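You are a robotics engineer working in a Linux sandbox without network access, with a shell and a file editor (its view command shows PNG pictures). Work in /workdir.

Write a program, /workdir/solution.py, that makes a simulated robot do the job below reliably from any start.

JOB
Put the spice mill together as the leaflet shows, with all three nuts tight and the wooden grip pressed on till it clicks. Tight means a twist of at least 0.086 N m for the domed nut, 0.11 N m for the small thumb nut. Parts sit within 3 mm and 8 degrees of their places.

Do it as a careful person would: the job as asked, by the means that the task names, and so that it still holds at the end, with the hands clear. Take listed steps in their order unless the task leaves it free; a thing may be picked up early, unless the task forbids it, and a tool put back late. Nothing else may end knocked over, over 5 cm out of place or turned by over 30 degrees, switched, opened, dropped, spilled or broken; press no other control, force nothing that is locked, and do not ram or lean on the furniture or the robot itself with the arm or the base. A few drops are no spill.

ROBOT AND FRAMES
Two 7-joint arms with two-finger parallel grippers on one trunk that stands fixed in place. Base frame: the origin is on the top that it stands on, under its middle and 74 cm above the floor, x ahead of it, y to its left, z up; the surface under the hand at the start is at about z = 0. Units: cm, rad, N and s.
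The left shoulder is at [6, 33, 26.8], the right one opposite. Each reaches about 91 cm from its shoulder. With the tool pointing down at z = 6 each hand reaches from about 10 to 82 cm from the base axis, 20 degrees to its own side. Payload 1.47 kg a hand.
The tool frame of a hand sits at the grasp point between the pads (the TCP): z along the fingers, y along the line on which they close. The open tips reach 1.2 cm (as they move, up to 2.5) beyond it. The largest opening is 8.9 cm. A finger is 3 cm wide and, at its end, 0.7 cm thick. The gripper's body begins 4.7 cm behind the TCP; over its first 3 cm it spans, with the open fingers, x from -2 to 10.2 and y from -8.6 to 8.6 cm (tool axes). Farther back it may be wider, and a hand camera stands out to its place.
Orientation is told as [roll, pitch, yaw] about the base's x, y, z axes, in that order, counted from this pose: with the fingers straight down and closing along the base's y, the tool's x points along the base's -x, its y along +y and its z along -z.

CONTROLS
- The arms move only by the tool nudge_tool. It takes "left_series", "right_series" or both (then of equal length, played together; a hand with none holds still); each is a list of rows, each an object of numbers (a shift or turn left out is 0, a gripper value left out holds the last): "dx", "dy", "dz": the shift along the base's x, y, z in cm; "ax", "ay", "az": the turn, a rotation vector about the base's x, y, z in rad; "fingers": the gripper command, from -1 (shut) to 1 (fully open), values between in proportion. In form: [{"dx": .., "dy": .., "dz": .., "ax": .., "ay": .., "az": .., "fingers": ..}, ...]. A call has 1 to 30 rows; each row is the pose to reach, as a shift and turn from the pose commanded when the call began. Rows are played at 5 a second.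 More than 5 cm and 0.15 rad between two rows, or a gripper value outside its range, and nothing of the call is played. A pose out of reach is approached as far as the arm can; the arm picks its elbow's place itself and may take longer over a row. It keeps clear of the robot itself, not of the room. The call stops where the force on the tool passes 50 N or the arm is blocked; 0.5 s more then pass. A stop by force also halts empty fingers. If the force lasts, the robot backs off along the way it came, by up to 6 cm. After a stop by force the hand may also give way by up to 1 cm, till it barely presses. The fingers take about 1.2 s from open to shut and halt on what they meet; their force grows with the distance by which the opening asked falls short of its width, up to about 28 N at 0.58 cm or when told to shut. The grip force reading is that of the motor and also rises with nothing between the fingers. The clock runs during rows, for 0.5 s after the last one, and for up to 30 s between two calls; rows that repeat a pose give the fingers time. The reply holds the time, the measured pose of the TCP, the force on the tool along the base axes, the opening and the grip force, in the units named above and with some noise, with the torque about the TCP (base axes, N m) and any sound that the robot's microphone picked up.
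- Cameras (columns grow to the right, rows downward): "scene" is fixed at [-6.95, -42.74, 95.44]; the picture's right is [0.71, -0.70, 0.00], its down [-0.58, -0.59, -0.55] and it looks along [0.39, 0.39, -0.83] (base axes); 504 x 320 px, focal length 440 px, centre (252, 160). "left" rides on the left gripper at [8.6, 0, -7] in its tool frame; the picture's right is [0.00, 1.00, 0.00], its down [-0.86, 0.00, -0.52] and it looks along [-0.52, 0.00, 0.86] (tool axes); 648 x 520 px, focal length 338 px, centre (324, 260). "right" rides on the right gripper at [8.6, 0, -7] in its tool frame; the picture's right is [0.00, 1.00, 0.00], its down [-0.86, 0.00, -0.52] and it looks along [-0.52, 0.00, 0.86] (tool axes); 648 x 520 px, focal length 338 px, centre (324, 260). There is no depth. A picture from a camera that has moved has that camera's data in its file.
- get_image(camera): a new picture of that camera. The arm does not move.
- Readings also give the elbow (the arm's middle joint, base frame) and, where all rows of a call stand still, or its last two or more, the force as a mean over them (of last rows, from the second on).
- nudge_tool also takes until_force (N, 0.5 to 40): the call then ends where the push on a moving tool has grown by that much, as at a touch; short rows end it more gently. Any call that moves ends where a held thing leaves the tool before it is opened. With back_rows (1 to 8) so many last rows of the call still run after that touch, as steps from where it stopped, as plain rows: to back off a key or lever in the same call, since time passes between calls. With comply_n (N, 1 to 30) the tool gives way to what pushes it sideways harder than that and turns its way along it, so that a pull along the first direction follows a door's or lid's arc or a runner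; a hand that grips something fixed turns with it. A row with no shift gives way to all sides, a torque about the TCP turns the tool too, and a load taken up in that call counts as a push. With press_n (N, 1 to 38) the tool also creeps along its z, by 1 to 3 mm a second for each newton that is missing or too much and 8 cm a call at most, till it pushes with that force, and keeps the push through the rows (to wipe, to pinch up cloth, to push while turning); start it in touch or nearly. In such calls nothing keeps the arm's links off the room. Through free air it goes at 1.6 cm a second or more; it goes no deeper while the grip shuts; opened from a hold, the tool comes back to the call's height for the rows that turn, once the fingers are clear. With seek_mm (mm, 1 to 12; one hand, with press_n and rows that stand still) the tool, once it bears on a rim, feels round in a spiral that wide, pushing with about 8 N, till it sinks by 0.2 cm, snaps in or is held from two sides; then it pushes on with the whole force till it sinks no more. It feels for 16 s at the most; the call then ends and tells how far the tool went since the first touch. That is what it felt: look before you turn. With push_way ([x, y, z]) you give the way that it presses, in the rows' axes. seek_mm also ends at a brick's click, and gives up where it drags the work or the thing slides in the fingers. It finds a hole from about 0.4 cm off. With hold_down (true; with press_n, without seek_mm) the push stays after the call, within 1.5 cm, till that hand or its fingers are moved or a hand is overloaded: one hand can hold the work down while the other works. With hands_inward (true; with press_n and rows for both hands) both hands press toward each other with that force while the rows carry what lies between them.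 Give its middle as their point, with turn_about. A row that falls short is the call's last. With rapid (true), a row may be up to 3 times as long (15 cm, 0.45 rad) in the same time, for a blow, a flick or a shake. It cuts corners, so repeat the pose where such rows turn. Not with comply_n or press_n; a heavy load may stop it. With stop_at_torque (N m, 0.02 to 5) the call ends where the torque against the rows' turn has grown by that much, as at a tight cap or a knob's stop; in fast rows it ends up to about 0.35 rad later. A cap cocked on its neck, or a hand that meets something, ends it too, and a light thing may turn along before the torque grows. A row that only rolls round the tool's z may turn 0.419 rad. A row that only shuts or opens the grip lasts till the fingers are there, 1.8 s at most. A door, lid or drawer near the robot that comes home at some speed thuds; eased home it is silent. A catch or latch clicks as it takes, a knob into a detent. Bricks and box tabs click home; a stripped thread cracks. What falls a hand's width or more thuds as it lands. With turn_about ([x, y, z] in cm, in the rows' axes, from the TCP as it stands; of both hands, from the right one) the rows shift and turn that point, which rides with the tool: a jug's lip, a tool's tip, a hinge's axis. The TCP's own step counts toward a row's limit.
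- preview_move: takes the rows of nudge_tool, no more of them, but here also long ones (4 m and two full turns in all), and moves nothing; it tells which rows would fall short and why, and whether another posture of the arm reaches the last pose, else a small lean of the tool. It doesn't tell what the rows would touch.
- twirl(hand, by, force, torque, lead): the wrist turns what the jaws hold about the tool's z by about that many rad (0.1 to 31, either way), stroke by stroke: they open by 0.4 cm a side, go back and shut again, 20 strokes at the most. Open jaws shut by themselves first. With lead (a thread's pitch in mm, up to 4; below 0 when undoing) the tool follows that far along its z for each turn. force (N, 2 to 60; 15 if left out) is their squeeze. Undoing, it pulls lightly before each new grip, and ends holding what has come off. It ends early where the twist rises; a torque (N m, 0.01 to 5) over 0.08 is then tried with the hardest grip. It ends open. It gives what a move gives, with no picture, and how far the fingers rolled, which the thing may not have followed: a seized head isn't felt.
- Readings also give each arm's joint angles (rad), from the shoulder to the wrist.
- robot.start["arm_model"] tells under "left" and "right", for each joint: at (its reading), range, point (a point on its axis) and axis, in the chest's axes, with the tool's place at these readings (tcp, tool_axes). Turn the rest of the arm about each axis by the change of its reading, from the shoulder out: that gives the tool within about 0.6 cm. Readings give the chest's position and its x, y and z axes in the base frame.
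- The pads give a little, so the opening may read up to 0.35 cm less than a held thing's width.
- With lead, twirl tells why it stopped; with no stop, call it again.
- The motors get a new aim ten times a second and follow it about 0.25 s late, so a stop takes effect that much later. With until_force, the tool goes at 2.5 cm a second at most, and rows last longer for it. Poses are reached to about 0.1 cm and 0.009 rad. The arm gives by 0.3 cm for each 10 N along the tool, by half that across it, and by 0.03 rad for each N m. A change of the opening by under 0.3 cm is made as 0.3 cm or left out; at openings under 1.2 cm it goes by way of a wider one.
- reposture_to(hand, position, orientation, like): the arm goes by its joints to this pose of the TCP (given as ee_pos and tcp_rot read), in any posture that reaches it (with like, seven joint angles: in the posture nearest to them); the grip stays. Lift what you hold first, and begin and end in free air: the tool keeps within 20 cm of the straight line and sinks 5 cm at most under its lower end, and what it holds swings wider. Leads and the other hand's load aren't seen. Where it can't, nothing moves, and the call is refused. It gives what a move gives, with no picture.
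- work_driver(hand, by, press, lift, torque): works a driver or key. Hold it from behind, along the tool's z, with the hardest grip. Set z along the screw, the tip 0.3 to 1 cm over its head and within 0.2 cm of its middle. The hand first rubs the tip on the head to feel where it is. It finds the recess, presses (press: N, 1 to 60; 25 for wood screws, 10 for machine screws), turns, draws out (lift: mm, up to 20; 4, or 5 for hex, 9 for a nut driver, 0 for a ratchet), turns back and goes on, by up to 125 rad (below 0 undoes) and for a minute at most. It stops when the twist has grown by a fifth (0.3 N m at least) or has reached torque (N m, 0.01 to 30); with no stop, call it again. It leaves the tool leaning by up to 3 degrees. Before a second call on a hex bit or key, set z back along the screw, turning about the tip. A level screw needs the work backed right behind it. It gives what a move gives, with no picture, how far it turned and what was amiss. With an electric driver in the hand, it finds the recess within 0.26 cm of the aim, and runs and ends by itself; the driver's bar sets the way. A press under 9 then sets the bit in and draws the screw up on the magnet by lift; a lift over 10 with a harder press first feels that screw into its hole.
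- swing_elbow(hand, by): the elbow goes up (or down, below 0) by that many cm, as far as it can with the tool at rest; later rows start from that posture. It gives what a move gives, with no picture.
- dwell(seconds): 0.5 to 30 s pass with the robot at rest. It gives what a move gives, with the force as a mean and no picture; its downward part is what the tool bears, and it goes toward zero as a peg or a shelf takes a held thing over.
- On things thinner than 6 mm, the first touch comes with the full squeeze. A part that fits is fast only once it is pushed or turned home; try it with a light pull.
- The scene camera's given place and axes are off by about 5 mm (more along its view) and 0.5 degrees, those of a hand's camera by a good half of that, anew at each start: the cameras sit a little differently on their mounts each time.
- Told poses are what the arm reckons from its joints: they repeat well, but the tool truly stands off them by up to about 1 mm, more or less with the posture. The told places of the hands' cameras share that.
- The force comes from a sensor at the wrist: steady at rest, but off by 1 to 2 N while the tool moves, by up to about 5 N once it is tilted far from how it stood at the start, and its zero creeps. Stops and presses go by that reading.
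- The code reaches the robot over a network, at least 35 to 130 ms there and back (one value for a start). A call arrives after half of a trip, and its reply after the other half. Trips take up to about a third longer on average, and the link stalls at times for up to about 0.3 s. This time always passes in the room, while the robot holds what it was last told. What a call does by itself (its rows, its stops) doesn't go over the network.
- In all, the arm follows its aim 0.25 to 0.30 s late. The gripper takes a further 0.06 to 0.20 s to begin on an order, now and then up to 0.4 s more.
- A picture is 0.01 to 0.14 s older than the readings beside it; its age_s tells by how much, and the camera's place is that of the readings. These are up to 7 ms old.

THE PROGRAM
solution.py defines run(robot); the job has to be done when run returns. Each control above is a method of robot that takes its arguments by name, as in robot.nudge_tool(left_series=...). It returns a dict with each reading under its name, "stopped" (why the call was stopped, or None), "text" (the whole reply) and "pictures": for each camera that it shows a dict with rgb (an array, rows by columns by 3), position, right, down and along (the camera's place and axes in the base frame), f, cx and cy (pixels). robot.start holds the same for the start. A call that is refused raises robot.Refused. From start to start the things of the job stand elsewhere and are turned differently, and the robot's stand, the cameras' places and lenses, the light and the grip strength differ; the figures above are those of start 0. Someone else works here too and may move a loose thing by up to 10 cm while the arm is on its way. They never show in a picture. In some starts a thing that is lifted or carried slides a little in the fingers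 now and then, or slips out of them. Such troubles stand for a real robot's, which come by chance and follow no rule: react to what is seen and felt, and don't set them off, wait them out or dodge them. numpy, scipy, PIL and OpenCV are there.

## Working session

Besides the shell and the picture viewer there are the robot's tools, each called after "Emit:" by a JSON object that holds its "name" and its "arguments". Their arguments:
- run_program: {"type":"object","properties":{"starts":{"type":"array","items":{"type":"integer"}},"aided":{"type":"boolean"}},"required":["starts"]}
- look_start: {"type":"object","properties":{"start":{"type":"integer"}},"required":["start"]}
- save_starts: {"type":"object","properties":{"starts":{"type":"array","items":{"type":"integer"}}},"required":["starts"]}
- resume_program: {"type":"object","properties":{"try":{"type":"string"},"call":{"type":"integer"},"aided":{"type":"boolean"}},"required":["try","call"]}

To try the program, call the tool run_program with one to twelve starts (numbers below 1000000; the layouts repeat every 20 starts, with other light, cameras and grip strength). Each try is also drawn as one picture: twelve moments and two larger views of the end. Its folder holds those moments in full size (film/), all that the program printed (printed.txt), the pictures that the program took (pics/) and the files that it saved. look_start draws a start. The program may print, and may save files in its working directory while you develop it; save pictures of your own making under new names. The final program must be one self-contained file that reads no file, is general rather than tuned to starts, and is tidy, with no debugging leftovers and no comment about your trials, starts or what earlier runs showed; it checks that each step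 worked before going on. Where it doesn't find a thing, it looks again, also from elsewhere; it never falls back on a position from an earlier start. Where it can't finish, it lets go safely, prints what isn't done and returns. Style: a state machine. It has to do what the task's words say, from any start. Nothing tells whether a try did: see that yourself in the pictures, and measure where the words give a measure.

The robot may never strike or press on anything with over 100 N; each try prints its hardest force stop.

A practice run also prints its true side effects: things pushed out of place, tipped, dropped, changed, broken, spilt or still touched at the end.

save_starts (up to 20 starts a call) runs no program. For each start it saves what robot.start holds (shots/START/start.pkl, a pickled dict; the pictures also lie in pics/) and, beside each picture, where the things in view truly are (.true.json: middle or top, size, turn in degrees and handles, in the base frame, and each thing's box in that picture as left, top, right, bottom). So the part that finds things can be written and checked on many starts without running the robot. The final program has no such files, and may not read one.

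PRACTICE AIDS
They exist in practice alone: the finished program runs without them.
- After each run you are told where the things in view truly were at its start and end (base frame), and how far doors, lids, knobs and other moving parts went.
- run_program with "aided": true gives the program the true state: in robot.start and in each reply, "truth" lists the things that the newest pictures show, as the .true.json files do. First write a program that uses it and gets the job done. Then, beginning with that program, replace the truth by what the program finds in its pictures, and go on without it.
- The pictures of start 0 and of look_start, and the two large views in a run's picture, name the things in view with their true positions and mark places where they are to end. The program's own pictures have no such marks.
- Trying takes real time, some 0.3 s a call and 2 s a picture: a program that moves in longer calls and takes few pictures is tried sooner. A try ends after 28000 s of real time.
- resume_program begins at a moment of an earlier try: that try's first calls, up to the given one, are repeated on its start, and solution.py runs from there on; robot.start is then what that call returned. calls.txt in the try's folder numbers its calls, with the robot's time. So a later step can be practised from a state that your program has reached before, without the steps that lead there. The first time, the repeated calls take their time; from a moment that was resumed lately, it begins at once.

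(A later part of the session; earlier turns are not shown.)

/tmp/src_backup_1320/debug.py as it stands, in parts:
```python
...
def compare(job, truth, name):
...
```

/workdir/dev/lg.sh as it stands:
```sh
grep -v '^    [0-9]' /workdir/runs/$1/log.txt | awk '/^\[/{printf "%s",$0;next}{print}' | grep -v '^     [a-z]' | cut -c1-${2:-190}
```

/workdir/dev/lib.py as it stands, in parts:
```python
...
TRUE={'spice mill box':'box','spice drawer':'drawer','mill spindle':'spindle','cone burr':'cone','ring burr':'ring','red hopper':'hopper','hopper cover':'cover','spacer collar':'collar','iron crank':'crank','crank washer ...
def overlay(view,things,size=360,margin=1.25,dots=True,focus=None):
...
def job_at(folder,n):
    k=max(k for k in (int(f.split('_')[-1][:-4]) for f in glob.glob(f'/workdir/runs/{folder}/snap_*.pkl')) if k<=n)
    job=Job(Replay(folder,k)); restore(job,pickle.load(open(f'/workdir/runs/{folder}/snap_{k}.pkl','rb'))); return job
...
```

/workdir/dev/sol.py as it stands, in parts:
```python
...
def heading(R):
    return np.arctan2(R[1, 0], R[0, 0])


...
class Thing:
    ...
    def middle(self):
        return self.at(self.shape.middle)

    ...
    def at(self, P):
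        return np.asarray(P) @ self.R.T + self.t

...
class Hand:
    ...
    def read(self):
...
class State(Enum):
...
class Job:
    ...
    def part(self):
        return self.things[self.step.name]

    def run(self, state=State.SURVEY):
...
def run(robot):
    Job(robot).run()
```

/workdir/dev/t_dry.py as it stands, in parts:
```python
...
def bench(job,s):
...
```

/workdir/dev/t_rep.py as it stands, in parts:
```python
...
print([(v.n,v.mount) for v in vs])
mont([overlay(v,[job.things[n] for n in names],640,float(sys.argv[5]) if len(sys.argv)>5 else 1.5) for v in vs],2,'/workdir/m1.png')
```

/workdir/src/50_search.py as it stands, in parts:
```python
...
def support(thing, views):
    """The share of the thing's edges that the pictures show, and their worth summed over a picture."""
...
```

```bash
cd /workdir; cat > dev/seg.sh <<'EOF'
# seg.sh folder from to [width]
awk -v a=$2 -v b=$3 '{n=-1} /^    [0-9]/{n=$1} /^\[/{n=substr($1,2)} n>=0{cur=n+0} cur>=a&&cur<=b{print}' /workdir/runs/$1/log.txt | sed 's/stopped in row/row/; s/ (\(left\|right\) hand): the force on the tool change/ F/; s/until_force/uf/; s/stop_at_torque/sat/; s/^    //' | grep -v ' pic ' | cut -c1-${4:-150}
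EOF
bash dev/lg.sh 028_start20 150 | grep -v "NEXT_PART\|RECOVER" | sed -n '76,200p' | sed 's/cpu [0-9.]* //' | cut -c1-135 | grep -v "CHOOSE\|GRASP.*=> \(CARRY\|SET\)" | head -90
```

```text
[521 950s] SET_DOWN right thumb nut  => TROUBLE the right thumb nut slipped out right thumb nut at [ 26.21 -29.9   16.09] tilt 0 yaw 15
[538 980s] SET_DOWN right thumb nut  => FIND right thumb nut at [21.  0.  1.] tilt 0 yaw -75 | err [-18.1 -10.9  -8.5] tilt 0 yaw 223
[562 1025s] CARRY right thumb nut  => LINE_UP right thumb nut at [37.55 -2.31 20.67] tilt 0 yaw 144 | err [-0.35  0.39 -0.43] tilt 1 ya
[568 1035s] LINE_UP right thumb nut  => TROUBLE the right thumb nut is not seen in the hand right thumb nut at [37.98 -2.68 11.12] tilt
[572 1042s] CARRY right thumb nut  => LINE_UP right thumb nut at [38.1  -2.9  21.51] tilt 0 yaw 143 | err [-0.1   0.1  -0.09] tilt 1 ya
[579 1054s] LINE_UP right thumb nut  => INSERT right thumb nut at [38.01 -2.72 11.08] tilt 0 yaw 144 | err [ 0.01  0.08 -0.12] tilt 1 y
[584 1063s] INSERT right thumb nut  => START_THREAD right thumb nut at [37.96 -2.77 10.35] tilt 0 yaw 144 | err [-0.04  0.03 -0.85] til
[585 1065s] START_THREAD right thumb nut  => LINE_UP right thumb nut at [37.96 -2.72 11.61] tilt 0 yaw 27 | err [-0.04  0.08  0.41] til
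[592 1077s] LINE_UP right thumb nut  => TROUBLE the right thumb nut is not seen in the hand right thumb nut at [37.87 -2.73 11.06] tilt
[596 1082s] CARRY right thumb nut  => LINE_UP right thumb nut at [37.94 -2.79 21.13] tilt 0 yaw 143 | err [-0.16  0.21 -0.07] tilt 1 ya
[603 1094s] LINE_UP right thumb nut  => TROUBLE the right thumb nut is not seen in the hand right thumb nut at [37.95 -2.7  11.04] tilt
[607 1101s] SET_DOWN right thumb nut  => FIND right thumb nut at [21.  0.  1.] tilt 0 yaw -135 | err [-17.1   2.9 -10.2] tilt 1 yaw 99
[626 1142s] CARRY right thumb nut  => LINE_UP right thumb nut at [37.5  -2.48 20.74] tilt 0 yaw -111 | err [-0.4   0.32 -0.36] tilt 1 y
[632 1153s] LINE_UP right thumb nut  => INSERT right thumb nut at [37.91 -2.72 11.12] tilt 0 yaw -112 | err [-0.19  0.08  0.02] tilt 1 
[640 1163s] INSERT right thumb nut  => START_THREAD right thumb nut at [37.89 -2.69 10.26] tilt 0 yaw -112 | err [-0.21  0.11 -0.84] ti
[641 1165s] START_THREAD right thumb nut  => LINE_UP right thumb nut at [37.89 -2.69 11.51] tilt 0 yaw 132 | err [-0.21  0.11  0.41] ti
[648 1176s] LINE_UP right thumb nut  => INSERT right thumb nut at [37.89 -2.66 11.09] tilt 0 yaw -111 | err [-0.11  0.14 -0.21] tilt 3 
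[653 1183s] INSERT right thumb nut  => START_THREAD right thumb nut at [37.92 -2.7  10.25] tilt 0 yaw -111 | err [-0.08  0.1  -1.05] ti
[654 1185s] START_THREAD right thumb nut  => SCREW right thumb nut at [38.1  -2.55  9.92] tilt 1 yaw 132 | err [ 0.1   0.25 -1.38] tilt
[657 1192s] SCREW right thumb nut  => TROUBLE refused: row 1 steps farther than a row can; nothing moved right thumb nut at [38.1  -2.5
[671 1222s] SCREW right thumb nut  => TROUBLE refused: row 1 steps farther than a row can; nothing moved right thumb nut at [38.1  -2.5
[690 1258s] SCREW right thumb nut  => TROUBLE refused: row 1 steps farther than a row can; nothing moved right thumb nut at [38.1  -2.5
[717 1314s] SCREW right thumb nut  => CHECK right thumb nut at [37.91 -2.71  9.48] tilt 0 yaw -112 | err [-0.09  0.09 -1.82] tilt 3 yaw
[754 1374s] CARRY cover  => LINE_UP cover at [38.45  4.31 23.23] tilt 0 yaw -35 | err [0.05 0.01 0.03] tilt 0 yaw 151
[760 1385s] LINE_UP cover  => INSERT cover at [38.4   4.18 20.12] tilt 0 yaw -35 | err [-0.1   0.18  0.12] tilt 0 yaw 150
[765 1391s] INSERT cover  => RELEASE cover at [38.52  4.15 13.72] tilt 0 yaw -35 | err [ 0.02  0.15 -6.28] tilt 0 yaw 150
[767 1401s] RELEASE cover  => CHECK cover at [38.52  4.15 13.72] tilt 0 yaw -35 | err [ 0.02  0.15 -6.28] tilt 0 yaw 150
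[788 1435s] CARRY collar  => LINE_UP collar at [38.48  4.16 22.39] tilt 0 yaw -155 | err [-0.02  0.06 -0.01] tilt 0 yaw -71
[794 1444s] LINE_UP collar  => INSERT collar at [38.61  4.13 19.35] tilt 0 yaw -155 | err [0.11 0.03 0.15] tilt 0 yaw -71
[799 1449s] INSERT collar  => RELEASE collar at [38.48  4.19 15.58] tilt 0 yaw -155 | err [-0.02  0.09 -3.62] tilt 0 yaw -71
[800 1455s] RELEASE collar  => CHECK collar at [38.48  4.19 15.58] tilt 0 yaw -155 | err [-0.02  0.09 -3.62] tilt 0 yaw -71
[821 1489s] CARRY crank  => LINE_UP crank at [38.29 -0.09 23.08] tilt 0 yaw -94 | err [-0.01 -0.09  0.08] tilt 0 yaw -4
[827 1499s] LINE_UP crank  => INSERT crank at [ 3.936e+01 -1.000e-02  1.995e+01] tilt 0 yaw -77 | err [ 0.06 -0.01 -0.05] tilt 0 yaw 12
[835 1506s] INSERT crank  => RELEASE crank at [39.51  0.04 17.28] tilt 0 yaw -77 | err [ 0.21  0.04 -2.72] tilt 0 yaw 12
[838 1514s] RELEASE crank  => CHECK crank at [38.13 -0.1  17.27] tilt 0 yaw -95 | err [-1.17 -0.1  -2.73] tilt 0 yaw 12
[861 1551s] CARRY washer  => LINE_UP washer at [38.44  3.52 21.89] tilt 0 yaw -65 | err [ 0.04 -0.28 -0.11] tilt 0 yaw 37
[868 1560s] LINE_UP washer  => INSERT washer at [38.5   4.02 18.9 ] tilt 0 yaw -66 | err [-0.   -0.38 -0.2 ] tilt 0 yaw 37
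[873 1566s] INSERT washer  => LINE_UP washer at [38.51  4.08 18.88] tilt 0 yaw -66 | err [ 0.01 -0.32 -0.22] tilt 0 yaw 37
[883 1584s] LINE_UP washer  => INSERT washer at [38.55  3.95 18.98] tilt 0 yaw -66 | err [ 0.05 -0.05 -0.02] tilt 1 yaw 37
[891 1590s] INSERT washer  => RELEASE washer at [38.59  4.05 17.19] tilt 0 yaw -66 | err [ 0.09  0.05 -1.81] tilt 1 yaw 37
[894 1597s] RELEASE washer  => CHECK washer at [38.59  4.05 17.19] tilt 0 yaw -66 | err [ 0.09  0.05 -1.81] tilt 1 yaw 37
[923 1646s] SET_DOWN domed nut  => FIND domed nut at [19.   0.   1.1] tilt 0 yaw -180 | err [-28.4  16.2  -0.5] tilt 32 yaw 10
[946 1699s] CARRY domed nut  => LINE_UP domed nut at [38.26  4.3  22.58] tilt 0 yaw 128 | err [-0.24  0.3  -0.32] tilt 0 yaw 154
[954 1713s] LINE_UP domed nut  => INSERT domed nut at [38.34  3.93 19.87] tilt 0 yaw 127 | err [-0.06 -0.17  0.07] tilt 0 yaw 154
[962 1720s] INSERT domed nut  => START_THREAD domed nut at [38.38  3.91 19.18] tilt 0 yaw 127 | err [-0.02 -0.19 -0.62] tilt 0 yaw 154
[963 1722s] START_THREAD domed nut  => SCREW domed nut at [38.35  3.9  19.13] tilt 1 yaw 10 | err [-0.05 -0.2  -0.67] tilt 0 yaw 154
[965 1728s] SCREW domed nut  => TROUBLE refused: row 1 steps farther than a row can; nothing moved domed nut at [38.35  3.9  19.13] til
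[982 1768s] SCREW domed nut  => TROUBLE refused: row 1 steps farther than a row can; nothing moved domed nut at [38.35  3.9  19.13] til
[1012 1831s] SCREW domed nut  => CHECK domed nut at [38.3   3.92 18.39] tilt 0 yaw 128 | err [-0.1  -0.18 -1.41] tilt 0 yaw 154
[1065 1932s] SET_DOWN grip  => FIND grip at [21.    2.    1.28] tilt 90 yaw 135 | err [-2.32e+01  3.75e+01 -2.00e-02] tilt 88 yaw -8
[1090 1985s] CARRY grip  => LINE_UP grip at [37.89 -4.64 23.57] tilt 1 yaw -78 | err [-0.01  0.16 -0.03] tilt 5 yaw 148
[1098 2001s] LINE_UP grip  => INSERT grip at [37.95 -4.63 20.61] tilt 2 yaw -79 | err [ 0.05  0.07 -0.09] tilt 3 yaw 147
[1106 2008s] INSERT grip  => PRESS_ON grip at [37.91 -4.6  18.16] tilt 2 yaw -79 | err [ 0.01  0.1  -2.54] tilt 3 yaw 147
[1109 2016s] PRESS_ON grip  => RELEASE grip at [37.92 -4.56 17.97] tilt 3 yaw -78 | err [ 0.02  0.14 -2.73] tilt 3 yaw 147
[1112 2024s] RELEASE grip  => CHECK grip at [37.92 -4.56 17.97] tilt 3 yaw -78 | err [ 0.02  0.14 -2.73] tilt 3 yaw 147
[1116 2030s] CHECK grip  => PRESS_ON grip at [37.81 -4.69 18.02] tilt 3 yaw -78 | err [-0.09  0.01 -0.28] tilt 1 yaw 152
[1120 2034s] PRESS_ON grip  => TROUBLE the right arm fell short grip at [37.81 -4.69 18.02] tilt 3 yaw -78 | err [-0.09  0.01 -0.28] ti
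[1143 2084s] CARRY grip  => LINE_UP grip at [38.09 -4.42 23.39] tilt 0 yaw 162 | err [ 0.19  0.08 -0.21] tilt 5 yaw 161
[1150 2092s] LINE_UP grip  => TROUBLE the grip touched too early grip at [37.83 -4.93 23.33] tilt 3 yaw 161 | err [-0.07 -0.43 -0.27] t
[1152 2097s] CARRY grip  => LINE_UP grip at [37.76 -4.93 23.55] tilt 3 yaw 161 | err [ 0.06  0.17 -0.15] tilt 5 yaw 161
[1158 2104s] LINE_UP grip  => TROUBLE the grip touched too early grip at [39.22 -4.86 22.41] tilt 1 yaw 167 | err [ 1.52  0.24 -1.29] t
[1160 2110s] CARRY grip  => TROUBLE the grip slipped out grip at [38.97 -4.92 25.93] tilt 1 yaw -43 | err [1.27 0.18 2.23] tilt 5 yaw 1
[1165 2122s] FIND grip  => SEARCH grip: unknown
[1170 2130s] SEARCH grip  => FIND grip at [22.37 -4.54  1.85] tilt 82 yaw 42 | err [-0.03 -0.04  0.35] tilt 113 yaw 134
[1185 2152s] GRASP grip  => TROUBLE the fingers met something beside the grip grip at [22.27 -4.46  1.54] tilt 113 yaw 130 | err [-0.13
[1199 2178s] GRASP grip  => FIND grip at [22.2  -4.44  1.53] tilt 113 yaw 130 | err [-0.1   0.06  0.03] tilt 113 yaw 133
[1214 2205s] GRASP grip  => TROUBLE the fingers met something beside the grip grip at [22.3  -4.47  1.42] tilt 112 yaw 131 | err [-0.  
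[1228 2239s] GRASP grip  => TROUBLE the fingers met something beside the grip grip at [21.98 -4.23  1.41] tilt 111 yaw 132 | err [-0.32
[1256 2332s] CARRY grip  => TROUBLE the grip slipped out grip at [30.1  -5.77 24.25] tilt 41 yaw 108 | err [ 7.8  -1.37 22.75] tilt 113
[1260 2342s] FIND grip  => SEARCH grip: unknown
[1265 2348s] SEARCH grip  => FIND grip: unknown
[1273 2358s] FIND grip  => SEARCH grip: unknown
[1273 2358s] SEARCH grip  => FIND grip at [31.57 -9.58  1.11] tilt 66 yaw 1 | err [  1.47 -11.18  -8.69] tilt 87 yaw -86
[1290 2380s] FIND grip  => SEARCH grip: unknown
[1296 2391s] SEARCH grip  => FIND grip at [29.16  1.36  1.26] tilt 88 yaw 4 | err [-0.94 -0.24 -8.54] tilt 87 yaw -86
[1304 2401s] FIND grip  => SEARCH grip: unknown
[1311 2412s] SEARCH grip  => FIND grip at [47.37 18.26  1.51] tilt 53 yaw 30 | err [17.27 16.66 -8.29] tilt 87 yaw -85
```

```bash
cd /workdir; bash dev/seg.sh 028_start20 421 446; bash dev/seg.sh 028_start20 249 275
```

```text
  => LINE_UP cpu 0.4 left thumb nut at [39.53 10.65 21.13] tilt 0 yaw 6 | err [0.03 0.05 0.03] tilt 0 yaw 238
[421 762s] LINE_UP left thumb nut
422 r 3  p 39.46,10.71,23.56 r 0.00,0.00,-0.70 w 2.16 F 0.4,-0.5,-0.1 Tz 0.010
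423 r 26 uf=3 p 39.38,10.73,13.55 r 0.00,0.00,-0.70 w 2.16 F 0.6,-0.3,0.0 Tz 0.010
426 r 3  p 39.70,10.53,13.13 r 0.00,0.00,-0.70 w 2.16 F 0.3,-0.5,0.3 Tz 0.010
429 r 3  p 39.70,10.53,13.13 r 0.00,0.00,-0.70 w 2.16 F 0.3,-0.4,0.2 Tz 0.010
  => INSERT cpu 0.4 left thumb nut at [39.48 10.69 11.05] tilt 0 yaw 5 | err [-0.22  0.19  0.35] tilt 0 yaw 238
[429 772s] INSERT left thumb nut
430 r 12 uf=3 p 39.69,10.52,12.96 r 0.00,0.00,-0.70 w 2.16 F 0.3,-0.7,0.9 Tz 0.010 STOP row 4 Fd
431 r 10 press_n=3.2 p 39.66,10.46,12.93 r 0.00,0.00,-0.70 w 2.16 F 0.0,0.0,3.1 Tz 0.010
432 r 11 uf=3 p 39.65,10.44,12.93 r 0.00,0.00,-0.70 w 2.16 F 0.1,-0.5,1.5 Tz 0.010 STOP row 3 Fd
433 r 10 press_n=3.2 p 39.65,10.46,12.93 r -0.00,0.00,-0.70 w 2.16 F -0.6,-1.3,4.1 Tz 0.020
434 r 11 uf=3 p 39.63,10.44,12.93 r 0.00,0.00,-0.70 w 2.16 F 0.4,-0.2,1.4 Tz 0.010 STOP row 3 Fd
435 r 10 press_n=3.2 p 39.65,10.56,12.77 r 0.00,0.00,-0.70 w 2.16 F -0.7,0.5,3.7 Tz 0.010
436 r 9 uf=3 p 39.65,10.55,12.61 r 0.00,0.00,-0.70 w 2.16 F 0.3,0.7,-0.2 Tz 0.020 STOP row 3 Fd
  => START_THREAD cpu 0.0 left thumb nut at [39.43 10.71 10.53] tilt 0 yaw 5 | err [-0.27  0.21 -0.17] tilt 0 yaw 238
[436 785s] START_THREAD left thumb nut
437 r 18 press_n=4 p 39.36,10.60,12.38 r 0.00,0.01,-2.74 w 2.16 F 2.8,1.8,4.0 Tz 0.030
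438 r 3  p 39.36,10.60,12.38 r 0.00,0.01,-2.74 w 2.16 F 3.5,4.1,0.6 Tz 0.030
439 r 3  p 39.28,10.59,12.39 r 0.00,0.01,-2.74 w 2.16 F 1.9,3.0,-1.8 Tz 0.030
  => SCREW cpu 0.0 left thumb nut at [39.62 10.73 10.3 ] tilt 1 yaw -112 | err [-0.08  0.23 -0.4 ] tilt 0 yaw 238
[439 791s] SCREW left thumb nut
440 r 8  p 39.36,10.66,12.93 r 0.01,-0.01,-0.69 w 2.16 F 2.5,1.8,0.2 Tz 0.020
441 r 5 sat=0.1 p 39.42,10.78,12.90 r 0.01,0.01,-1.96 w 2.16 F 3.2,1.5,0.3 Tz 0.260 STOP row 5 (right hand): the torque grew by the amount
442 r 4  p 39.18,10.89,12.90 r 0.01,0.00,-2.00 w 2.16 F -0.5,2.3,0.5 Tz 0.560
443 r 2  p 39.02,10.93,12.94 r 0.01,0.00,-2.01 w 3.04 F -2.9,2.1,1.3 Tz 0.430
444 r 4  p 39.31,10.81,17.89 r -0.00,0.01,-2.03 w 3.04 F 0.3,-0.5,0.1 Tz 0.010
  => CHECK cpu 0.0 left thumb nut at [39.45 10.67  9.49] tilt 0 yaw 5 | err [-0.25  0.17 -1.21] tilt 0 yaw 238
[444 800s] CHECK left thumb nut
445 l 2  p 45.98,21.26,22.89 r 0.01,-0.63,-2.10 w 0.00 F -0.6,0.0,0.4 Tz 0.050
446 l reposture_to  p 32.83,22.21,27.96 r 0.01,-0.43,-1.05 w 0.00 F -0.3,0.2,0.1 Tz 0.010
249 l 3  p 38.74,3.64,21.20 r 0.00,-0.00,-2.59 w 7.73 F -0.4,0.3,-1.2 Tz 0.000
  => INSERT cpu 0.4 hopper at [38.66  3.55 18.17] tilt 0 yaw 2 | err [-0.04 -0.05  0.17] tilt 0 yaw 1
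[249 468s] INSERT hopper
250 l 30 uf=3 p 38.76,3.59,16.80 r 0.00,-0.00,-2.59 w 7.73 F -0.3,0.2,-1.1 Tz 0.000
251 l 8 uf=3 p 38.78,3.41,15.63 r 0.00,-0.00,-2.59 w 7.73 F -0.1,0.6,-1.0 Tz -0.010
  => LINE_UP cpu 0.0 hopper at [38.71  3.32 12.6 ] tilt 0 yaw 2 | err [ 0.01 -0.28 -5.4 ] tilt 0 yaw 1
[251 476s] LINE_UP hopper
252 l 3  p 38.78,3.41,15.64 r 0.00,-0.00,-2.59 w 7.73 F -0.2,0.4,-0.8 Tz -0.010
253 l 1 uf=3 p 38.78,3.41,15.64 r 0.00,-0.00,-2.59 w 7.73 F -0.3,0.5,-0.8 Tz 0.000
256 l 3  p 38.78,3.56,15.51 r 0.00,-0.00,-2.58 w 7.73 F -0.4,0.6,-1.0 Tz -0.010
  => INSERT cpu 0.4 hopper at [38.74  3.52 12.58] tilt 0 yaw 3 | err [0.04 0.12 0.08] tilt 0 yaw 2
[256 480s] INSERT hopper
257 l 15 uf=3 p 38.76,3.51,15.11 r 0.00,-0.00,-2.58 w 7.73 F -0.4,0.0,0.4 Tz -0.010 STOP row 5 Fd 
258 l 10 press_n=2 p 38.76,3.56,15.10 r -0.01,0.00,-2.59 w 7.73 F -1.2,2.6,1.3 Tz -0.080
259 l 13 uf=3 p 38.77,3.56,15.10 r -0.01,0.00,-2.58 w 7.73 F -0.3,1.0,0.5 Tz -0.010 STOP row 3 Fd 
260 l 10 press_n=2 p 38.75,3.54,15.10 r -0.00,0.00,-2.58 w 7.73 F 0.0,0.0,0.2 Tz -0.010
261 l 13 uf=3 p 38.76,3.52,15.10 r -0.00,0.00,-2.58 w 7.73 F -0.2,0.3,0.8 Tz 0.000 STOP row 3 Fd 
262 l 10 press_n=2 p 38.72,3.49,15.09 r -0.00,0.00,-2.58 w 7.73 F -0.2,0.0,0.0 Tz -0.010
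263 l 13 uf=3 p 38.73,3.52,15.09 r -0.01,0.00,-2.58 w 7.73 F -0.6,0.5,1.1 Tz 0.040 STOP row 2 Fd 
264 l 10 press_n=2 p 38.76,3.47,15.11 r 0.00,0.01,-2.58 w 7.64 F 0.0,0.7,2.5 Tz 0.000
265 l 13 uf=3 p 38.74,3.50,15.11 r 0.00,0.00,-2.58 w 7.64 F -0.3,0.1,0.7 Tz -0.010 STOP row 2 Fd 
266 l 3  p 38.75,3.50,15.48 r 0.00,0.00,-2.58 w 7.64 F -0.3,0.2,-1.0 Tz -0.010
  => LINE_UP cpu 0.0 hopper at [38.72  3.47 12.55] tilt 0 yaw 3 | err [0.02 0.07 0.05] tilt 0 yaw 2
[266 498s] LINE_UP hopper
267 l 3  p 38.74,3.52,15.53 r 0.00,0.00,-2.58 w 7.64 F -0.2,0.5,-1.2 Tz 0.000
268 l 1 uf=3 p 38.74,3.52,15.52 r 0.00,0.00,-2.58 w 7.64 F -0.2,0.4,-1.2 Tz -0.010
271 l 3  p 38.75,3.49,15.46 r -0.00,0.02,-2.49 w 7.64 F -0.2,0.4,-1.0 Tz -0.010
274 l 3  p 38.81,3.57,15.52 r 0.01,0.02,-2.48 w 7.64 F -0.5,0.4,-1.0 Tz -0.010
  => INSERT cpu 0.9 hopper at [38.76  3.49 12.61] tilt 0 yaw 5 | err [0.16 0.09 0.21] tilt 1 yaw 3
[274 503s] INSERT hopper
275 l 16 uf=3 p 38.80,3.55,15.12 r 0.01,0.02,-2.48 w 7.64 F -0.7,0.1,0.6 Tz -0.020 STOP row 5 Fd 
```

```bash
cd /workdir; cat > dev/sum.py <<'EOF'
import re,sys,glob
AB=dict(SURVEY='V',SQUARE_BOX='Q',FIND='f',SEARCH='S',CHOOSE='',GRASP='g',SET_DOWN='D',CARRY='c',LINE_UP='l',SLIDE_IN='s',PUSH_HOME='p',INSERT='i',START_THREAD='t',SCREW='w',PRESS_ON='P',RELEASE='',CHECK='k',RECOVER='!',NEXT_PART='')
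for d in sorted(glob.glob(f'/workdir/runs/{sys.argv[1]}_start*'),key=lambda d:int(d.split('start')[1])):
    out=[];cur=None
    try: L=open(d+'/log.txt').read()
    except OSError: continue
    for m in re.finditer(r'^\[(\d+) (\d+)s\] (\w+) ?(.*)$',L,re.M):
        n,t,s,p=m.groups()
        if s=='NEXT_PART': continue
        if p!=cur: out.append([p,n,'']); cur=p
        out[-1][2]+=AB[s]
    easy=('fgclik','fgclilik','fgclsp','fgDfgclitwk','fgclitwk','VQ','fgcliPk','fgDfgcliPk')
    print(d.split('/')[-1][4:],' '.join(f"{''.join(w[:4] for w in p.split()[:1])}@{n}:{s[:70]}" for p,n,s in out if s not in easy or s=='fgclilik' and p[:4] not in('ring','hopp')),'|',cur)
EOF
python dev/sum.py 028
```

```text
start20 ring@153:fgclililik hopp@223:fgclilililil!cc!c!Dfgclilik left@376:fgDfgclitwkw!wk righ@505:fgD!fgDfgcl!clitl!cl!Dfgclitlitw!w!w!wk wash@846:fgclilik dome@902:fgDfgclitw!w!wk grip@1049:fgDfgcliPkP!fgcl!cl!c!fSfg!fgfg!fg!fgc!fSfSfSfSfSfSfSfSfSf | grip
start23 left@243:fgclitw!w!w!wk righ@362:fgDfgclitw!w!wk grip@769:fgcliPkPk | grip
start25 draw@29:fgclslslsp ring@171:fg!fg!fgclilik left@287:fgDfgclitw!wk righ@397:fgDfgDfgc!clitlitlitlitlitlitw!w!w!w! | right thumb nut
start27 draw@29:fgDfgclsp ring@170:fgclilililililililililililiD | ring
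start29 left@238:fgDfgclitwkw!w!wk righ@377:fgDfg!fgDfgDfgclitw!w!wk cove@576:fgclilililililililililililiD | cover
start30 hopp@206:fgDfgclilik left@272:fgDfgclitwk!w!wk righ@397:fgDfgclitw!w!w!w! | right thumb nut
start32 @0:VQQQ draw@59:fgDfSfSfSfSfSfSfSfSfSfSf | drawer
start33 @0:VQQ left@249:fgDfgclitw!www | left thumb nut
start34 left@241:fgD!DfgD!DfgDfgDfg!fSfgDfgDfgclitw!w!wk righ@543:fgDfgclitw!w!w!wk wash@803:fgclililililililililililili | washer
start36 draw@29:fgDfSfSfSfSfgclsp ring@314:fgclililililililililililil!cD | ring
start37 ring@141:fgc!c!fSfgclilik hopp@218:fgclililik left@289:fgclitw!w!w!w! | left thumb nut
start38 draw@29:fgc!c!DfSfSfgfSfgc!DfSfSfgclsp spin@275:fgc!fSf!f!f!f!f!f!f!f!f!f!f!f!f!f!f!f | spindle
```

```bash
cd /workdir; bash dev/seg.sh 028_start27 183 232 135; bash dev/lg.sh 028_start27 130 | grep "spindle\|cone" | grep "CHECK\|INSERT"|cut -c1-140
```

```text
183 l 3  p 41.47,33.59,8.22 r 0.00,-0.59,-1.30 w 6.52 F 0.0,-0.3,-0.4 Tz 0.010
184 l 16 uf=4 p 41.40,33.60,4.25 r -0.00,-0.59,-1.30 w 6.52 F -0.5,-0.3,-0.4 Tz 0.050
185 l 2  p 41.39,33.60,4.28 r 0.00,-0.59,-1.30 w 4.76 F -0.4,-0.4,-0.1 Tz 0.020
186 l 11 uf=12 p 41.38,33.61,7.76 r 0.00,-0.59,-1.30 w 4.76 F 0.0,-0.4,-1.7 Tz 0.000
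  => CARRY cpu 0.1 ring at [41.44 33.4   5.27] tilt 0 yaw 0 | err [-0.06 -0.1   3.47] tilt 0 yaw 0
[186 385s] CARRY ring
187 l 11  p 41.35,33.61,28.06 r -0.00,-0.59,-1.30 w 4.76 F -0.2,-0.3,-1.8 Tz 0.020
188 l reposture_to  p 35.32,2.42,27.99 r 0.01,-0.59,1.82 w 4.72 F -0.1,0.3,-0.9 Tz -0.020
189 l 4  p 35.26,2.46,25.25 r -0.00,-0.59,1.83 w 4.72 F -0.3,0.2,-1.0 Tz -0.030
190 r 2  p 20.06,-55.03,32.03 r 0.00,0.00,2.15 w 0.00 F -0.1,-0.3,-0.2 Tz 0.010
191 r reposture_to  p 34.18,-33.91,32.41 r 0.32,-0.06,-1.74 w 0.00 F 0.2,-0.7,-0.5 Tz 0.010
192 r reposture_to  p 22.39,-8.05,33.93 r -0.00,-0.63,0.70 w 0.00 F -1.0,-0.2,0.5 Tz -0.050
  => LINE_UP cpu 1.5 ring at [35.26  2.46 22.44] tilt 1 yaw -176 | err [-0.04 -0.14 -0.06] tilt 3 yaw 183
[194 399s] LINE_UP ring
195 l 3  p 35.24,2.64,25.32 r -0.00,-0.57,1.76 w 4.72 F -0.2,0.2,-1.1 Tz -0.020
196 l 7 uf=3 p 35.18,2.56,22.62 r -0.00,-0.57,1.76 w 4.72 F 0.0,0.3,-1.2 Tz 0.000
199 l 3  p 35.34,2.62,22.62 r -0.00,-0.57,1.75 w 4.72 F -0.2,0.1,-1.0 Tz -0.020
  => INSERT cpu 0.4 ring at [35.32  2.57 19.78] tilt 0 yaw 180 | err [ 0.12 -0.03 -0.12] tilt 2 yaw 179
[199 405s] INSERT ring
200 l 30 uf=3 p 35.30,2.67,18.16 r -0.00,-0.57,1.75 w 4.72 F -0.3,0.1,-1.0 Tz -0.030
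201 l 30 uf=3 p 35.19,2.63,13.75 r -0.00,-0.57,1.75 w 4.72 F -0.1,0.1,-1.1 Tz -0.030
202 l 1 uf=3 p 35.18,2.63,13.68 r -0.00,-0.57,1.75 w 4.72 F -0.3,0.4,-1.1 Tz -0.040
  => LINE_UP cpu 0.0 ring at [35.16  2.58 10.84] tilt 0 yaw 180 | err [-0.04 -0.02 -9.06] tilt 2 yaw 179
[202 419s] LINE_UP ring
203 l 3  p 35.34,2.67,13.61 r -0.00,-0.57,1.75 w 4.72 F -0.2,0.1,-1.0 Tz -0.030
204 l 1 uf=3 p 35.22,2.59,13.68 r -0.00,-0.57,1.75 w 4.72 F -0.4,0.2,-0.9 Tz -0.050
207 l 3  p 35.21,2.74,13.61 r 0.00,-0.56,1.79 w 4.72 F -0.4,0.2,-1.0 Tz -0.040
210 l 3  p 35.21,3.04,13.57 r 0.00,-0.56,1.79 w 4.72 F -0.2,0.1,-1.1 Tz -0.030
213 l 3  p 35.06,3.17,13.68 r -0.01,-0.57,1.79 w 4.72 F -0.1,0.2,-1.2 Tz -0.010
  => INSERT cpu 1.4 ring at [35.05  3.08 10.86] tilt 0 yaw 179 | err [-0.15 -0.02  0.06] tilt 1 yaw 181
[213 426s] INSERT ring
214 l 19 uf=3 p 35.09,3.10,12.38 r -0.01,-0.56,1.79 w 4.72 F 0.2,-0.8,-0.9 Tz -0.030 STOP row 11 Fd
215 l 10 press_n=1.8 p 35.05,3.11,12.38 r -0.00,-0.57,1.79 w 4.72 F 0.7,-3.0,0.1 Tz -0.010
216 l 11 uf=3 p 35.07,3.10,11.89 r -0.01,-0.56,1.79 w 4.72 F 1.1,-2.3,-0.3 Tz -0.020 STOP row 5 Fd 
217 l 10 press_n=1.8 p 35.03,3.12,11.91 r -0.00,-0.57,1.79 w 4.72 F -0.2,-2.1,0.0 Tz -0.010
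218 l 8 uf=3 p 35.07,3.12,11.90 r -0.00,-0.57,1.79 w 4.72 F -0.1,-0.9,0.4 Tz 0.000 STOP row 3 Fd 
219 l 10 press_n=1.8 p 35.07,3.15,11.92 r -0.00,-0.56,1.79 w 4.72 F 0.6,-1.8,-0.3 Tz 0.000
220 l 8 uf=3 p 35.09,3.14,11.92 r -0.00,-0.57,1.79 w 4.72 F 0.4,-1.0,0.0 Tz -0.010 STOP row 2 Fd 
221 l 10 press_n=1.8 p 35.08,3.15,11.91 r -0.01,-0.56,1.79 w 4.72 F -0.1,-2.1,-0.3 Tz -0.020
222 l 8 uf=3 p 35.11,3.14,11.91 r -0.01,-0.57,1.79 w 4.72 F 0.3,-0.8,0.1 Tz -0.020 STOP row 2 Fd 
223 l 4  p 35.06,3.26,13.65 r -0.01,-0.57,1.79 w 4.72 F -0.3,0.4,-1.1 Tz -0.030
  => LINE_UP cpu 0.0 ring at [35.05  3.17 10.83] tilt 0 yaw 180 | err [-0.15  0.07  0.03] tilt 1 yaw 181
[223 445s] LINE_UP ring
224 l 3  p 35.14,3.17,13.67 r -0.01,-0.57,1.79 w 4.72 F -0.4,0.3,-1.2 Tz -0.040
225 l 1 uf=3 p 35.13,3.18,13.63 r -0.01,-0.57,1.79 w 4.72 F -0.4,0.4,-1.5 Tz -0.040
228 l 3  p 34.98,3.66,13.36 r 0.00,-0.56,1.80 w 4.72 F -0.3,0.3,-1.2 Tz -0.030
231 l 3  p 34.97,3.70,13.36 r 0.00,-0.58,1.75 w 4.72 F -0.1,0.3,-1.2 Tz -0.020
  => INSERT cpu 0.8 ring at [34.96  3.47 10.78] tilt 1 yaw 180 | err [-0.04 -0.13  0.18] tilt 4 yaw 182
[231 450s] INSERT ring
232 l 19 uf=3 p 34.90,3.69,12.82 r 0.00,-0.58,1.75 w 4.72 F -0.4,0.6,0.7 Tz -0.020 STOP row 5 Fd 
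[117 248s] LINE_UP spindle  => INSERT cpu 0.4 spindle at [35.16  2.64 14.77] tilt 0 yaw -91 | err [-0.04  0.04 -0.23] tilt 1 yaw -
[122 253s] INSERT spindle  => RELEASE cpu 0.0 spindle at [35.19  2.66 11.43] tilt 0 yaw -91 | err [-0.01  0.06 -3.57] tilt 1 yaw -
[123 258s] RELEASE spindle  => CHECK cpu 0.0 spindle at [35.19  2.66 11.43] tilt 0 yaw -91 | err [-0.01  0.06 -3.57] tilt 1 yaw -8
[127 265s] CHECK spindle  => NEXT_PART cpu 0.2 spindle at [35.22  2.68 11.55] tilt 0 yaw -91 | err [-0.08 -0.02  0.05] tilt 0 yaw 
[154 310s] LINE_UP cone  => INSERT cpu 0.3 cone at [35.35  2.55 19.81] tilt 0 yaw 74 | err [ 0.05 -0.05  0.01] tilt 0 yaw 254
[159 315s] INSERT cone  => RELEASE cpu 0.0 cone at [35.23  2.56  8.8 ] tilt 0 yaw 74 | err [ -0.07  -0.04 -11.  ] tilt 0 yaw 254
[162 332s] RELEASE cone  => CHECK cpu 0.0 cone at [35.23  2.56  8.8 ] tilt 0 yaw 74 | err [ -0.07  -0.04 -11.  ] tilt 0 yaw 254
[166 338s] CHECK cone  => NEXT_PART cpu 0.2 cone at [35.19  2.62  8.2 ] tilt 0 yaw 74 | err [-0.11 -0.08  0.  ] tilt 0 yaw 255
```

```bash
cd /workdir; bash dev/seg.sh 028_start29 594 622 135;  bash dev/seg.sh 028_start34 822 852 135
```

```text
594 l 2  p 19.97,55.00,31.98 r 0.00,0.00,-2.15 w 0.00 F 0.6,-1.6,0.0 Tz -0.010
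595 l reposture_to  p 43.14,36.97,32.56 r 0.24,-0.40,-2.36 w 0.00 F 1.1,-0.8,-0.3 Tz -0.090
596 l reposture_to  p 45.82,1.59,27.32 r 0.00,-0.83,-2.45 w 0.00 F 0.9,-0.9,-0.2 Tz -0.150
  => LINE_UP cpu 1.0 cover at [37.47 -5.55 23.14] tilt 0 yaw -38 | err [0.07 0.05 0.04] tilt 0 yaw 172
[598 1128s] LINE_UP cover
599 r 3  p 37.21,-5.01,25.94 r 0.00,-0.19,-1.44 w 2.31 F -0.6,-0.6,-1.2 Tz 0.030
600 r 8 uf=3 p 37.33,-5.14,22.79 r 0.00,-0.19,-1.44 w 2.31 F -0.3,-0.5,-2.1 Tz 0.010
603 r 3  p 37.24,-5.04,22.79 r 0.00,-0.20,-1.44 w 2.31 F -0.3,-0.7,-2.0 Tz 0.020
  => INSERT cpu 0.2 cover at [37.37 -5.45 20.08] tilt 0 yaw -38 | err [-0.03  0.15  0.08] tilt 0 yaw 173
[603 1134s] INSERT cover
604 r 30 uf=3 p 37.31,-5.00,22.26 r 0.00,-0.20,-1.44 w 2.31 F -0.5,-0.8,-0.3 Tz 0.020 STOP row 7 Fd
605 r 10 press_n=1.5 p 37.27,-5.02,22.26 r 0.00,-0.20,-1.44 w 2.31 F -0.2,-1.1,1.6 Tz 0.000
606 r 30 uf=3 p 37.26,-5.00,22.26 r 0.00,-0.20,-1.44 w 2.31 F -0.4,-1.0,0.1 Tz 0.020 STOP row 3 Fd
607 r 10 press_n=1.5 p 37.21,-5.03,22.27 r 0.00,-0.20,-1.44 w 2.31 F -0.2,-0.5,0.0 Tz 0.010
608 r 30 uf=3 p 37.29,-4.99,22.28 r 0.00,-0.20,-1.44 w 2.31 F -0.2,-0.7,0.3 Tz 0.010 STOP row 3 Fd
609 r 10 press_n=1.5 p 37.24,-5.07,22.19 r 0.00,-0.20,-1.44 w 2.31 F -1.4,0.7,1.6 Tz 0.010
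610 r 30 uf=3 p 37.08,-5.01,21.94 r -0.00,-0.20,-1.44 w 2.31 F -1.9,2.0,-2.5 Tz 0.010 STOP row 3 Fd
611 r 10 press_n=1.5 p 37.14,-4.97,21.47 r 0.00,-0.20,-1.44 w 2.31 F -2.7,2.5,-0.9 Tz 0.010
612 r 30 uf=3 p 37.10,-4.95,21.09 r 0.00,-0.20,-1.44 w 2.31 F -1.3,2.0,-2.2 Tz 0.000 STOP row 4 Fd
613 r 4  p 37.19,-5.05,22.83 r 0.00,-0.20,-1.44 w 2.31 F -0.1,-0.6,-2.1 Tz 0.000
  => LINE_UP cpu 0.0 cover at [37.32 -5.46 20.12] tilt 0 yaw -38 | err [-0.08  0.14  0.12] tilt 0 yaw 173
[613 1153s] LINE_UP cover
614 r 3  p 37.41,-5.11,22.84 r 0.00,-0.20,-1.44 w 2.31 F -0.6,-0.4,-1.8 Tz 0.010
615 r 1 uf=3 p 37.27,-5.02,22.79 r 0.00,-0.20,-1.44 w 2.31 F -0.3,-0.4,-2.2 Tz 0.000
618 r 3  p 37.35,-5.04,22.86 r 0.00,-0.20,-1.45 w 2.31 F -0.3,-0.6,-2.2 Tz 0.010
  => INSERT cpu 0.3 cover at [37.49 -5.41 20.12] tilt 0 yaw -38 | err [0.19 0.09 0.12] tilt 0 yaw 173
[618 1156s] INSERT cover
619 r 30 uf=3 p 37.41,-4.99,22.27 r 0.00,-0.20,-1.45 w 2.31 F -0.3,-0.7,-0.4 Tz 0.000 STOP row 7 Fd
620 r 10 press_n=1.5 p 37.35,-5.03,22.25 r 0.00,-0.20,-1.45 w 2.31 F -0.5,-0.5,-0.1 Tz 0.020
621 r 30 uf=3 p 37.36,-5.00,22.25 r 0.00,-0.20,-1.45 w 2.31 F -0.3,-1.0,-0.2 Tz 0.010 STOP row 3 Fd
622 r 10 press_n=1.5 p 37.38,-5.09,22.30 r 0.00,-0.20,-1.45 w 2.31 F -0.7,-0.5,-0.3 Tz 0.010
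822 r reposture_to  p 35.65,3.22,24.03 r -0.00,-0.40,-1.47 w 2.23 F -0.8,1.5,0.7 Tz 0.020
823 l 2  p 20.02,55.03,32.03 r 0.00,0.00,-2.15 w 0.00 F -0.3,-1.0,-0.4 Tz 0.020
824 l reposture_to  p 42.57,40.13,35.65 r 0.13,-0.31,-2.47 w 0.00 F 0.0,-0.9,-0.2 Tz -0.010
825 l reposture_to  p 47.43,6.90,31.01 r 0.00,-0.63,-2.79 w 0.00 F -0.1,-1.1,0.0 Tz -0.080
  => LINE_UP cpu 1.1 washer at [35.73  2.14 21.99] tilt 0 yaw -69 | err [ 0.03 -0.26 -0.01] tilt 0 yaw 19
[827 1608s] LINE_UP washer
828 r 3  p 35.76,3.63,23.96 r 0.01,-0.39,-1.46 w 2.23 F -1.1,1.3,0.7 Tz 0.040
829 r 8 uf=3 p 35.72,3.70,20.99 r 0.01,-0.39,-1.46 w 2.23 F -1.0,1.7,0.6 Tz 0.030
832 r 3  p 35.58,4.03,21.17 r -0.00,-0.40,-1.46 w 2.23 F -1.2,1.4,0.5 Tz 0.040
835 r 3  p 35.61,4.17,21.13 r -0.00,-0.39,-1.47 w 2.23 F -1.0,1.7,0.7 Tz 0.030
  => INSERT cpu 0.9 washer at [35.75  2.66 18.95] tilt 0 yaw -69 | err [ 0.05 -0.54 -0.25] tilt 0 yaw 20
[835 1617s] INSERT washer
836 r 13 uf=3 p 35.65,4.18,20.27 r -0.00,-0.39,-1.47 w 2.12 F -1.2,1.5,1.6 Tz 0.050 STOP row 9 Fd
837 r 10 press_n=3.7 p 35.60,4.10,20.27 r 0.00,-0.39,-1.47 w 2.12 F -1.0,1.4,3.7 Tz 0.020
838 r 8 uf=3 p 35.63,4.16,20.28 r -0.00,-0.39,-1.47 w 2.12 F -1.1,1.2,1.5 Tz 0.030 STOP row 3 Fd
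839 r 10 press_n=3.7 p 35.65,4.13,20.28 r 0.00,-0.39,-1.47 w 2.12 F -1.2,1.6,3.5 Tz 0.040
840 r 8 uf=3 p 35.65,4.14,20.27 r -0.00,-0.39,-1.47 w 2.12 F -1.2,1.7,1.5 Tz 0.040 STOP row 3 Fd
841 r 10 press_n=3.7 p 35.61,4.12,20.25 r 0.00,-0.39,-1.47 w 2.12 F -0.9,1.5,4.1 Tz 0.010
842 r 7 uf=3 p 35.61,4.17,20.28 r -0.00,-0.39,-1.47 w 2.12 F -1.0,1.4,1.7 Tz 0.010 STOP row 3 Fd
843 r 10 press_n=3.7 p 35.61,4.09,20.27 r 0.00,-0.39,-1.47 w 2.12 F -1.1,1.8,3.6 Tz 0.020
844 r 8 uf=3 p 35.67,4.13,20.27 r -0.00,-0.39,-1.47 w 2.12 F -1.6,1.8,1.9 Tz 0.040 STOP row 3 Fd
845 r 3  p 35.65,4.08,21.08 r -0.00,-0.39,-1.47 w 2.12 F -0.6,1.4,0.5 Tz -0.010
  => LINE_UP cpu 0.0 washer at [35.79  2.57 18.9 ] tilt 0 yaw -69 | err [ 0.09 -0.63 -0.3 ] tilt 0 yaw 20
[845 1636s] LINE_UP washer
846 r 3  p 35.64,4.17,21.05 r -0.00,-0.39,-1.47 w 2.12 F -1.0,1.6,0.6 Tz 0.010
847 r 1 uf=3 p 35.54,4.13,21.22 r 0.00,-0.39,-1.47 w 2.12 F -1.0,1.8,0.5 Tz 0.010
850 r 3  p 35.80,3.25,21.01 r 0.01,-0.30,-1.47 w 2.12 F -1.1,1.5,0.6 Tz 0.020
```

```bash
cd /workdir; export OMP_NUM_THREADS=1 OPENBLAS_NUM_THREADS=1; mkdir -p old; cp -r src old/src028; cat dev/mont.py; sed -n '/^def support/,$p' src/50_search.py; cat > dev/t_meas.py <<'EOF'
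"""replay a try and show the fits after each measure between two calls: folder from to"""
from lib import *
folder,a,b=sys.argv[1],int(sys.argv[2]),int(sys.argv[3])
job=job_at(folder,a); r=job.rig.robot; ims=[]
old=job.measure
def measure(views):
    try: old(views)
    finally:
        if r.n>=a:
            sp=job.things.get('spindle'); bx=job.bench.box; tr={TRUE.get(t['name']):t for t in r.truth}
            print(r.n,compare(job,r.truth,job.step.name),'| box',bx.middle[:2]-tr['box']['centre'][:2],round(np.degrees(heading(bx.R)),1),tr['box']['yaw']+90,'| top-box',(sp.at([0,0,13.3])-bx.t)[:2],'foot',(sp.t-bx.t)[:2],'true mid',np.subtract(tr['spindle']['centre'],tr['box']['centre'])[:2] if 'spindle' in tr else '',round(support(sp,views)[0],2))
            foc=job.part.middle+np.array(list(product((-1,1),repeat=3)))*max(job.part.shape.radius*.7,2)-[0,0,1]
            ims.extend(overlay(v,[job.part,sp,bx],focus=foc,size=420,margin=1) for v in views)
        if r.n>=b: raise EOFError
job.measure=measure
try: job.run(State.NEXT_PART)
except EOFError as e: print(e)
ims=ims[-8:]
cv2.imwrite('/workdir/m1.png',np.vstack([np.hstack(ims[k::2]) for k in (0,1)]))
EOF
python dev/t_meas.py 028_start29 594 603;python dev/t_meas.py 028_start27 190 213
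```

```text
import cv2,numpy as np,sys
def mont(ims,cols,out,labels=None):
    h=max(i.shape[0] for i in ims); w=max(i.shape[1] for i in ims)
    rows=(len(ims)+cols-1)//cols
    M=np.zeros((rows*h,cols*w,3),np.uint8)
    for k,i in enumerate(ims):
        y,x=(k//cols)*h,(k%cols)*w
        M[y:y+i.shape[0],x:x+i.shape[1]]=i
        if labels: cv2.putText(M,str(labels[k]),(x+3,y+14),0,0.5,(0,255,255),1)
    cv2.imwrite(out,M)
def support(thing, views):
    """The share of the thing's edges that the pictures show, and their worth summed over a picture."""
    found = whole = count = 0
    for view in views:
        P, uv, normal, length, contour = outline(thing, view)
        if len(P) < 8:
            continue
        along = normal[:, ::-1] * [1, -1]
        line = sample(view.tone, uv[:, None] + normal[:, None] * np.array([-1.2, -0.6, 0, 0.6, 1.2])[:, None])
        across = (((line[:, 2:] - line[:, :3]) / 1.2) ** 2).sum(2).max(1)
        ends = sample(view.tone, uv[:, None] + along[:, None] * np.array([-0.8, 0.8])[:, None])
        askew = (((ends[:, 1] - ends[:, 0]) / 1.6) ** 2).sum(1)
        weight = length * np.where(contour, 1, 0.5)
        found, whole, count = found + weight @ (across / (across + 6 * askew + 0.5)), whole + weight.sum(), count + 1
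    return (found / whole, (found - 0.3 * whole) / (count + 0.5)) if count else (0, 0)


def best_views(thing, views):
    """Up to five pictures that show the thing largest and most freely."""
    P = thing.dots(20)
    worth = [view.sees(P, thing.shape).mean() / distance(view.eye, thing.middle) for view in views]
    return [views[k] for k in np.argsort(worth)[::-1][:5] if worth[k] > 0]


def best_of(things, views):
    return max(things, key=lambda thing: support(thing, views)[1])


def tint(colours, wood):
    """Lightness, redness and yellowness against the table's wood."""
    return (colours - wood) @ np.array([[1 / 3, 1, 0], [1 / 3, -1, 1], [1 / 3, 0, -1]])


def shade(thing, views, woods):
    P = thing.dots(150)
    seen = [tint(view.colours(P[~thing.hides(P, view.eye)], thing.shape), woods[view.side]) for view in views]
    seen = [np.median(tints, 0) for tints in seen if len(tints) > 5]
    return np.median(seen, 0) if seen else np.full(3, 9.0)


def wood_colour(views):
    P = np.stack(np.meshgrid(np.linspace(5, 50, 30), np.linspace(-55, 55, 60), [0]), -1).reshape(-1, 3)
    colours = np.vstack([view.colours(P) for view in views])
    warmth = colours[:, 0] - colours[:, 2]
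    low, high = np.percentile(warmth, [50, 85])
    return np.median(colours[(warmth > low) & (warmth < high)], 0)


def keyed(kind, thing, views):
    """The part turned about its axis to where the pictures show its tabs or its square."""
    key, period = KEYS[kind]
    angles = np.arange(-0.5, 0.5, 0.05 / period) * period
    seen = best_of([Thing(key, thing.R @ about_z(a), thing.t) for a in angles], views)
    return Thing(thing.shape, seen.R, thing.t)


598 cover at [37.47 -5.55 23.14] tilt 0 yaw -38 | err [0.07 0.05 0.04] tilt 0 yaw 172 | box [-0.06 -0.01] 7.2 7.0 | top-box [ 0.53 -0.74] foot [ 0.65 -0.63] true mid [-0.1 -0.1] 0.18
602 cover at [37.46 -5.52 20.08] tilt 0 yaw -38 | err [0.06 0.08 0.08] tilt 0 yaw 173 | box [-0.06 -0.03] 7.2 7.0 | top-box [ 0.57 -0.75] foot [ 0.6  -0.55] true mid [-0.1 -0.1] 0.23
617 cover at [37.41 -5.39 20.05] tilt 0 yaw -38 | err [0.11 0.11 0.05] tilt 0 yaw 173 | box [-0.04 -0.01] 7.1 7.0 | top-box [ 0.65 -0.7 ] foot [ 0.56 -0.51] true mid [-0.1 -0.1] 0.21

194 ring at [35.26  2.46 22.44] tilt 1 yaw -176 | err [-0.04 -0.14 -0.06] tilt 3 yaw 183 | box [-0.15 -0.17] -0.4 0.0 | top-box [-0.02  0.02] foot [-0.02  0.02] true mid [-0.2  0. ] 0.61
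198 ring at [35.16  2.51 19.78] tilt 0 yaw 180 | err [-0.04 -0.09 -0.12] tilt 2 yaw 179 | box [-0.15 -0.16] -0.4 0.0 | top-box [-0.  0.] foot [-0.06  0.09] true mid [-0.2  0. ] 0.61
206 ring at [35.19  2.47 10.86] tilt 0 yaw 177 | err [-0.01 -0.13 -0.04] tilt 2 yaw 179 | box [-0.15 -0.19] -0.4 0.0 | top-box [0.01 0.05] foot [-0.12  0.09] true mid [-0.2  0. ] 0.7
209 ring at [35.17  2.64 10.79] tilt 0 yaw 180 | err [-0.03 -0.16 -0.01] tilt 1 yaw 181 | box [-0.15 -0.16] -0.5 0.0 | top-box [-0.08  0.43] foot [-0.13  0.46] true mid [-0.2  0. ] 0.7
212 ring at [35.18  2.94 10.75] tilt 0 yaw 180 | err [-0.02 -0.16 -0.05] tilt 1 yaw 181 | box [-0.14 -0.16] -0.5 0.0 | top-box [-0.12  0.58] foot [-0.21  0.59] true mid [-0.2  0. ] 0.75
227 ring at [35.14  2.98 11.06] tilt 0 yaw 179 | err [-0.06 -0.22  0.16] tilt 4 yaw 181 | box [-0.15 -0.16] -0.4 0.0 | top-box [-0.22  0.88] foot [-0.34  0.85] true mid [-0.2  0.2] 0.74
```

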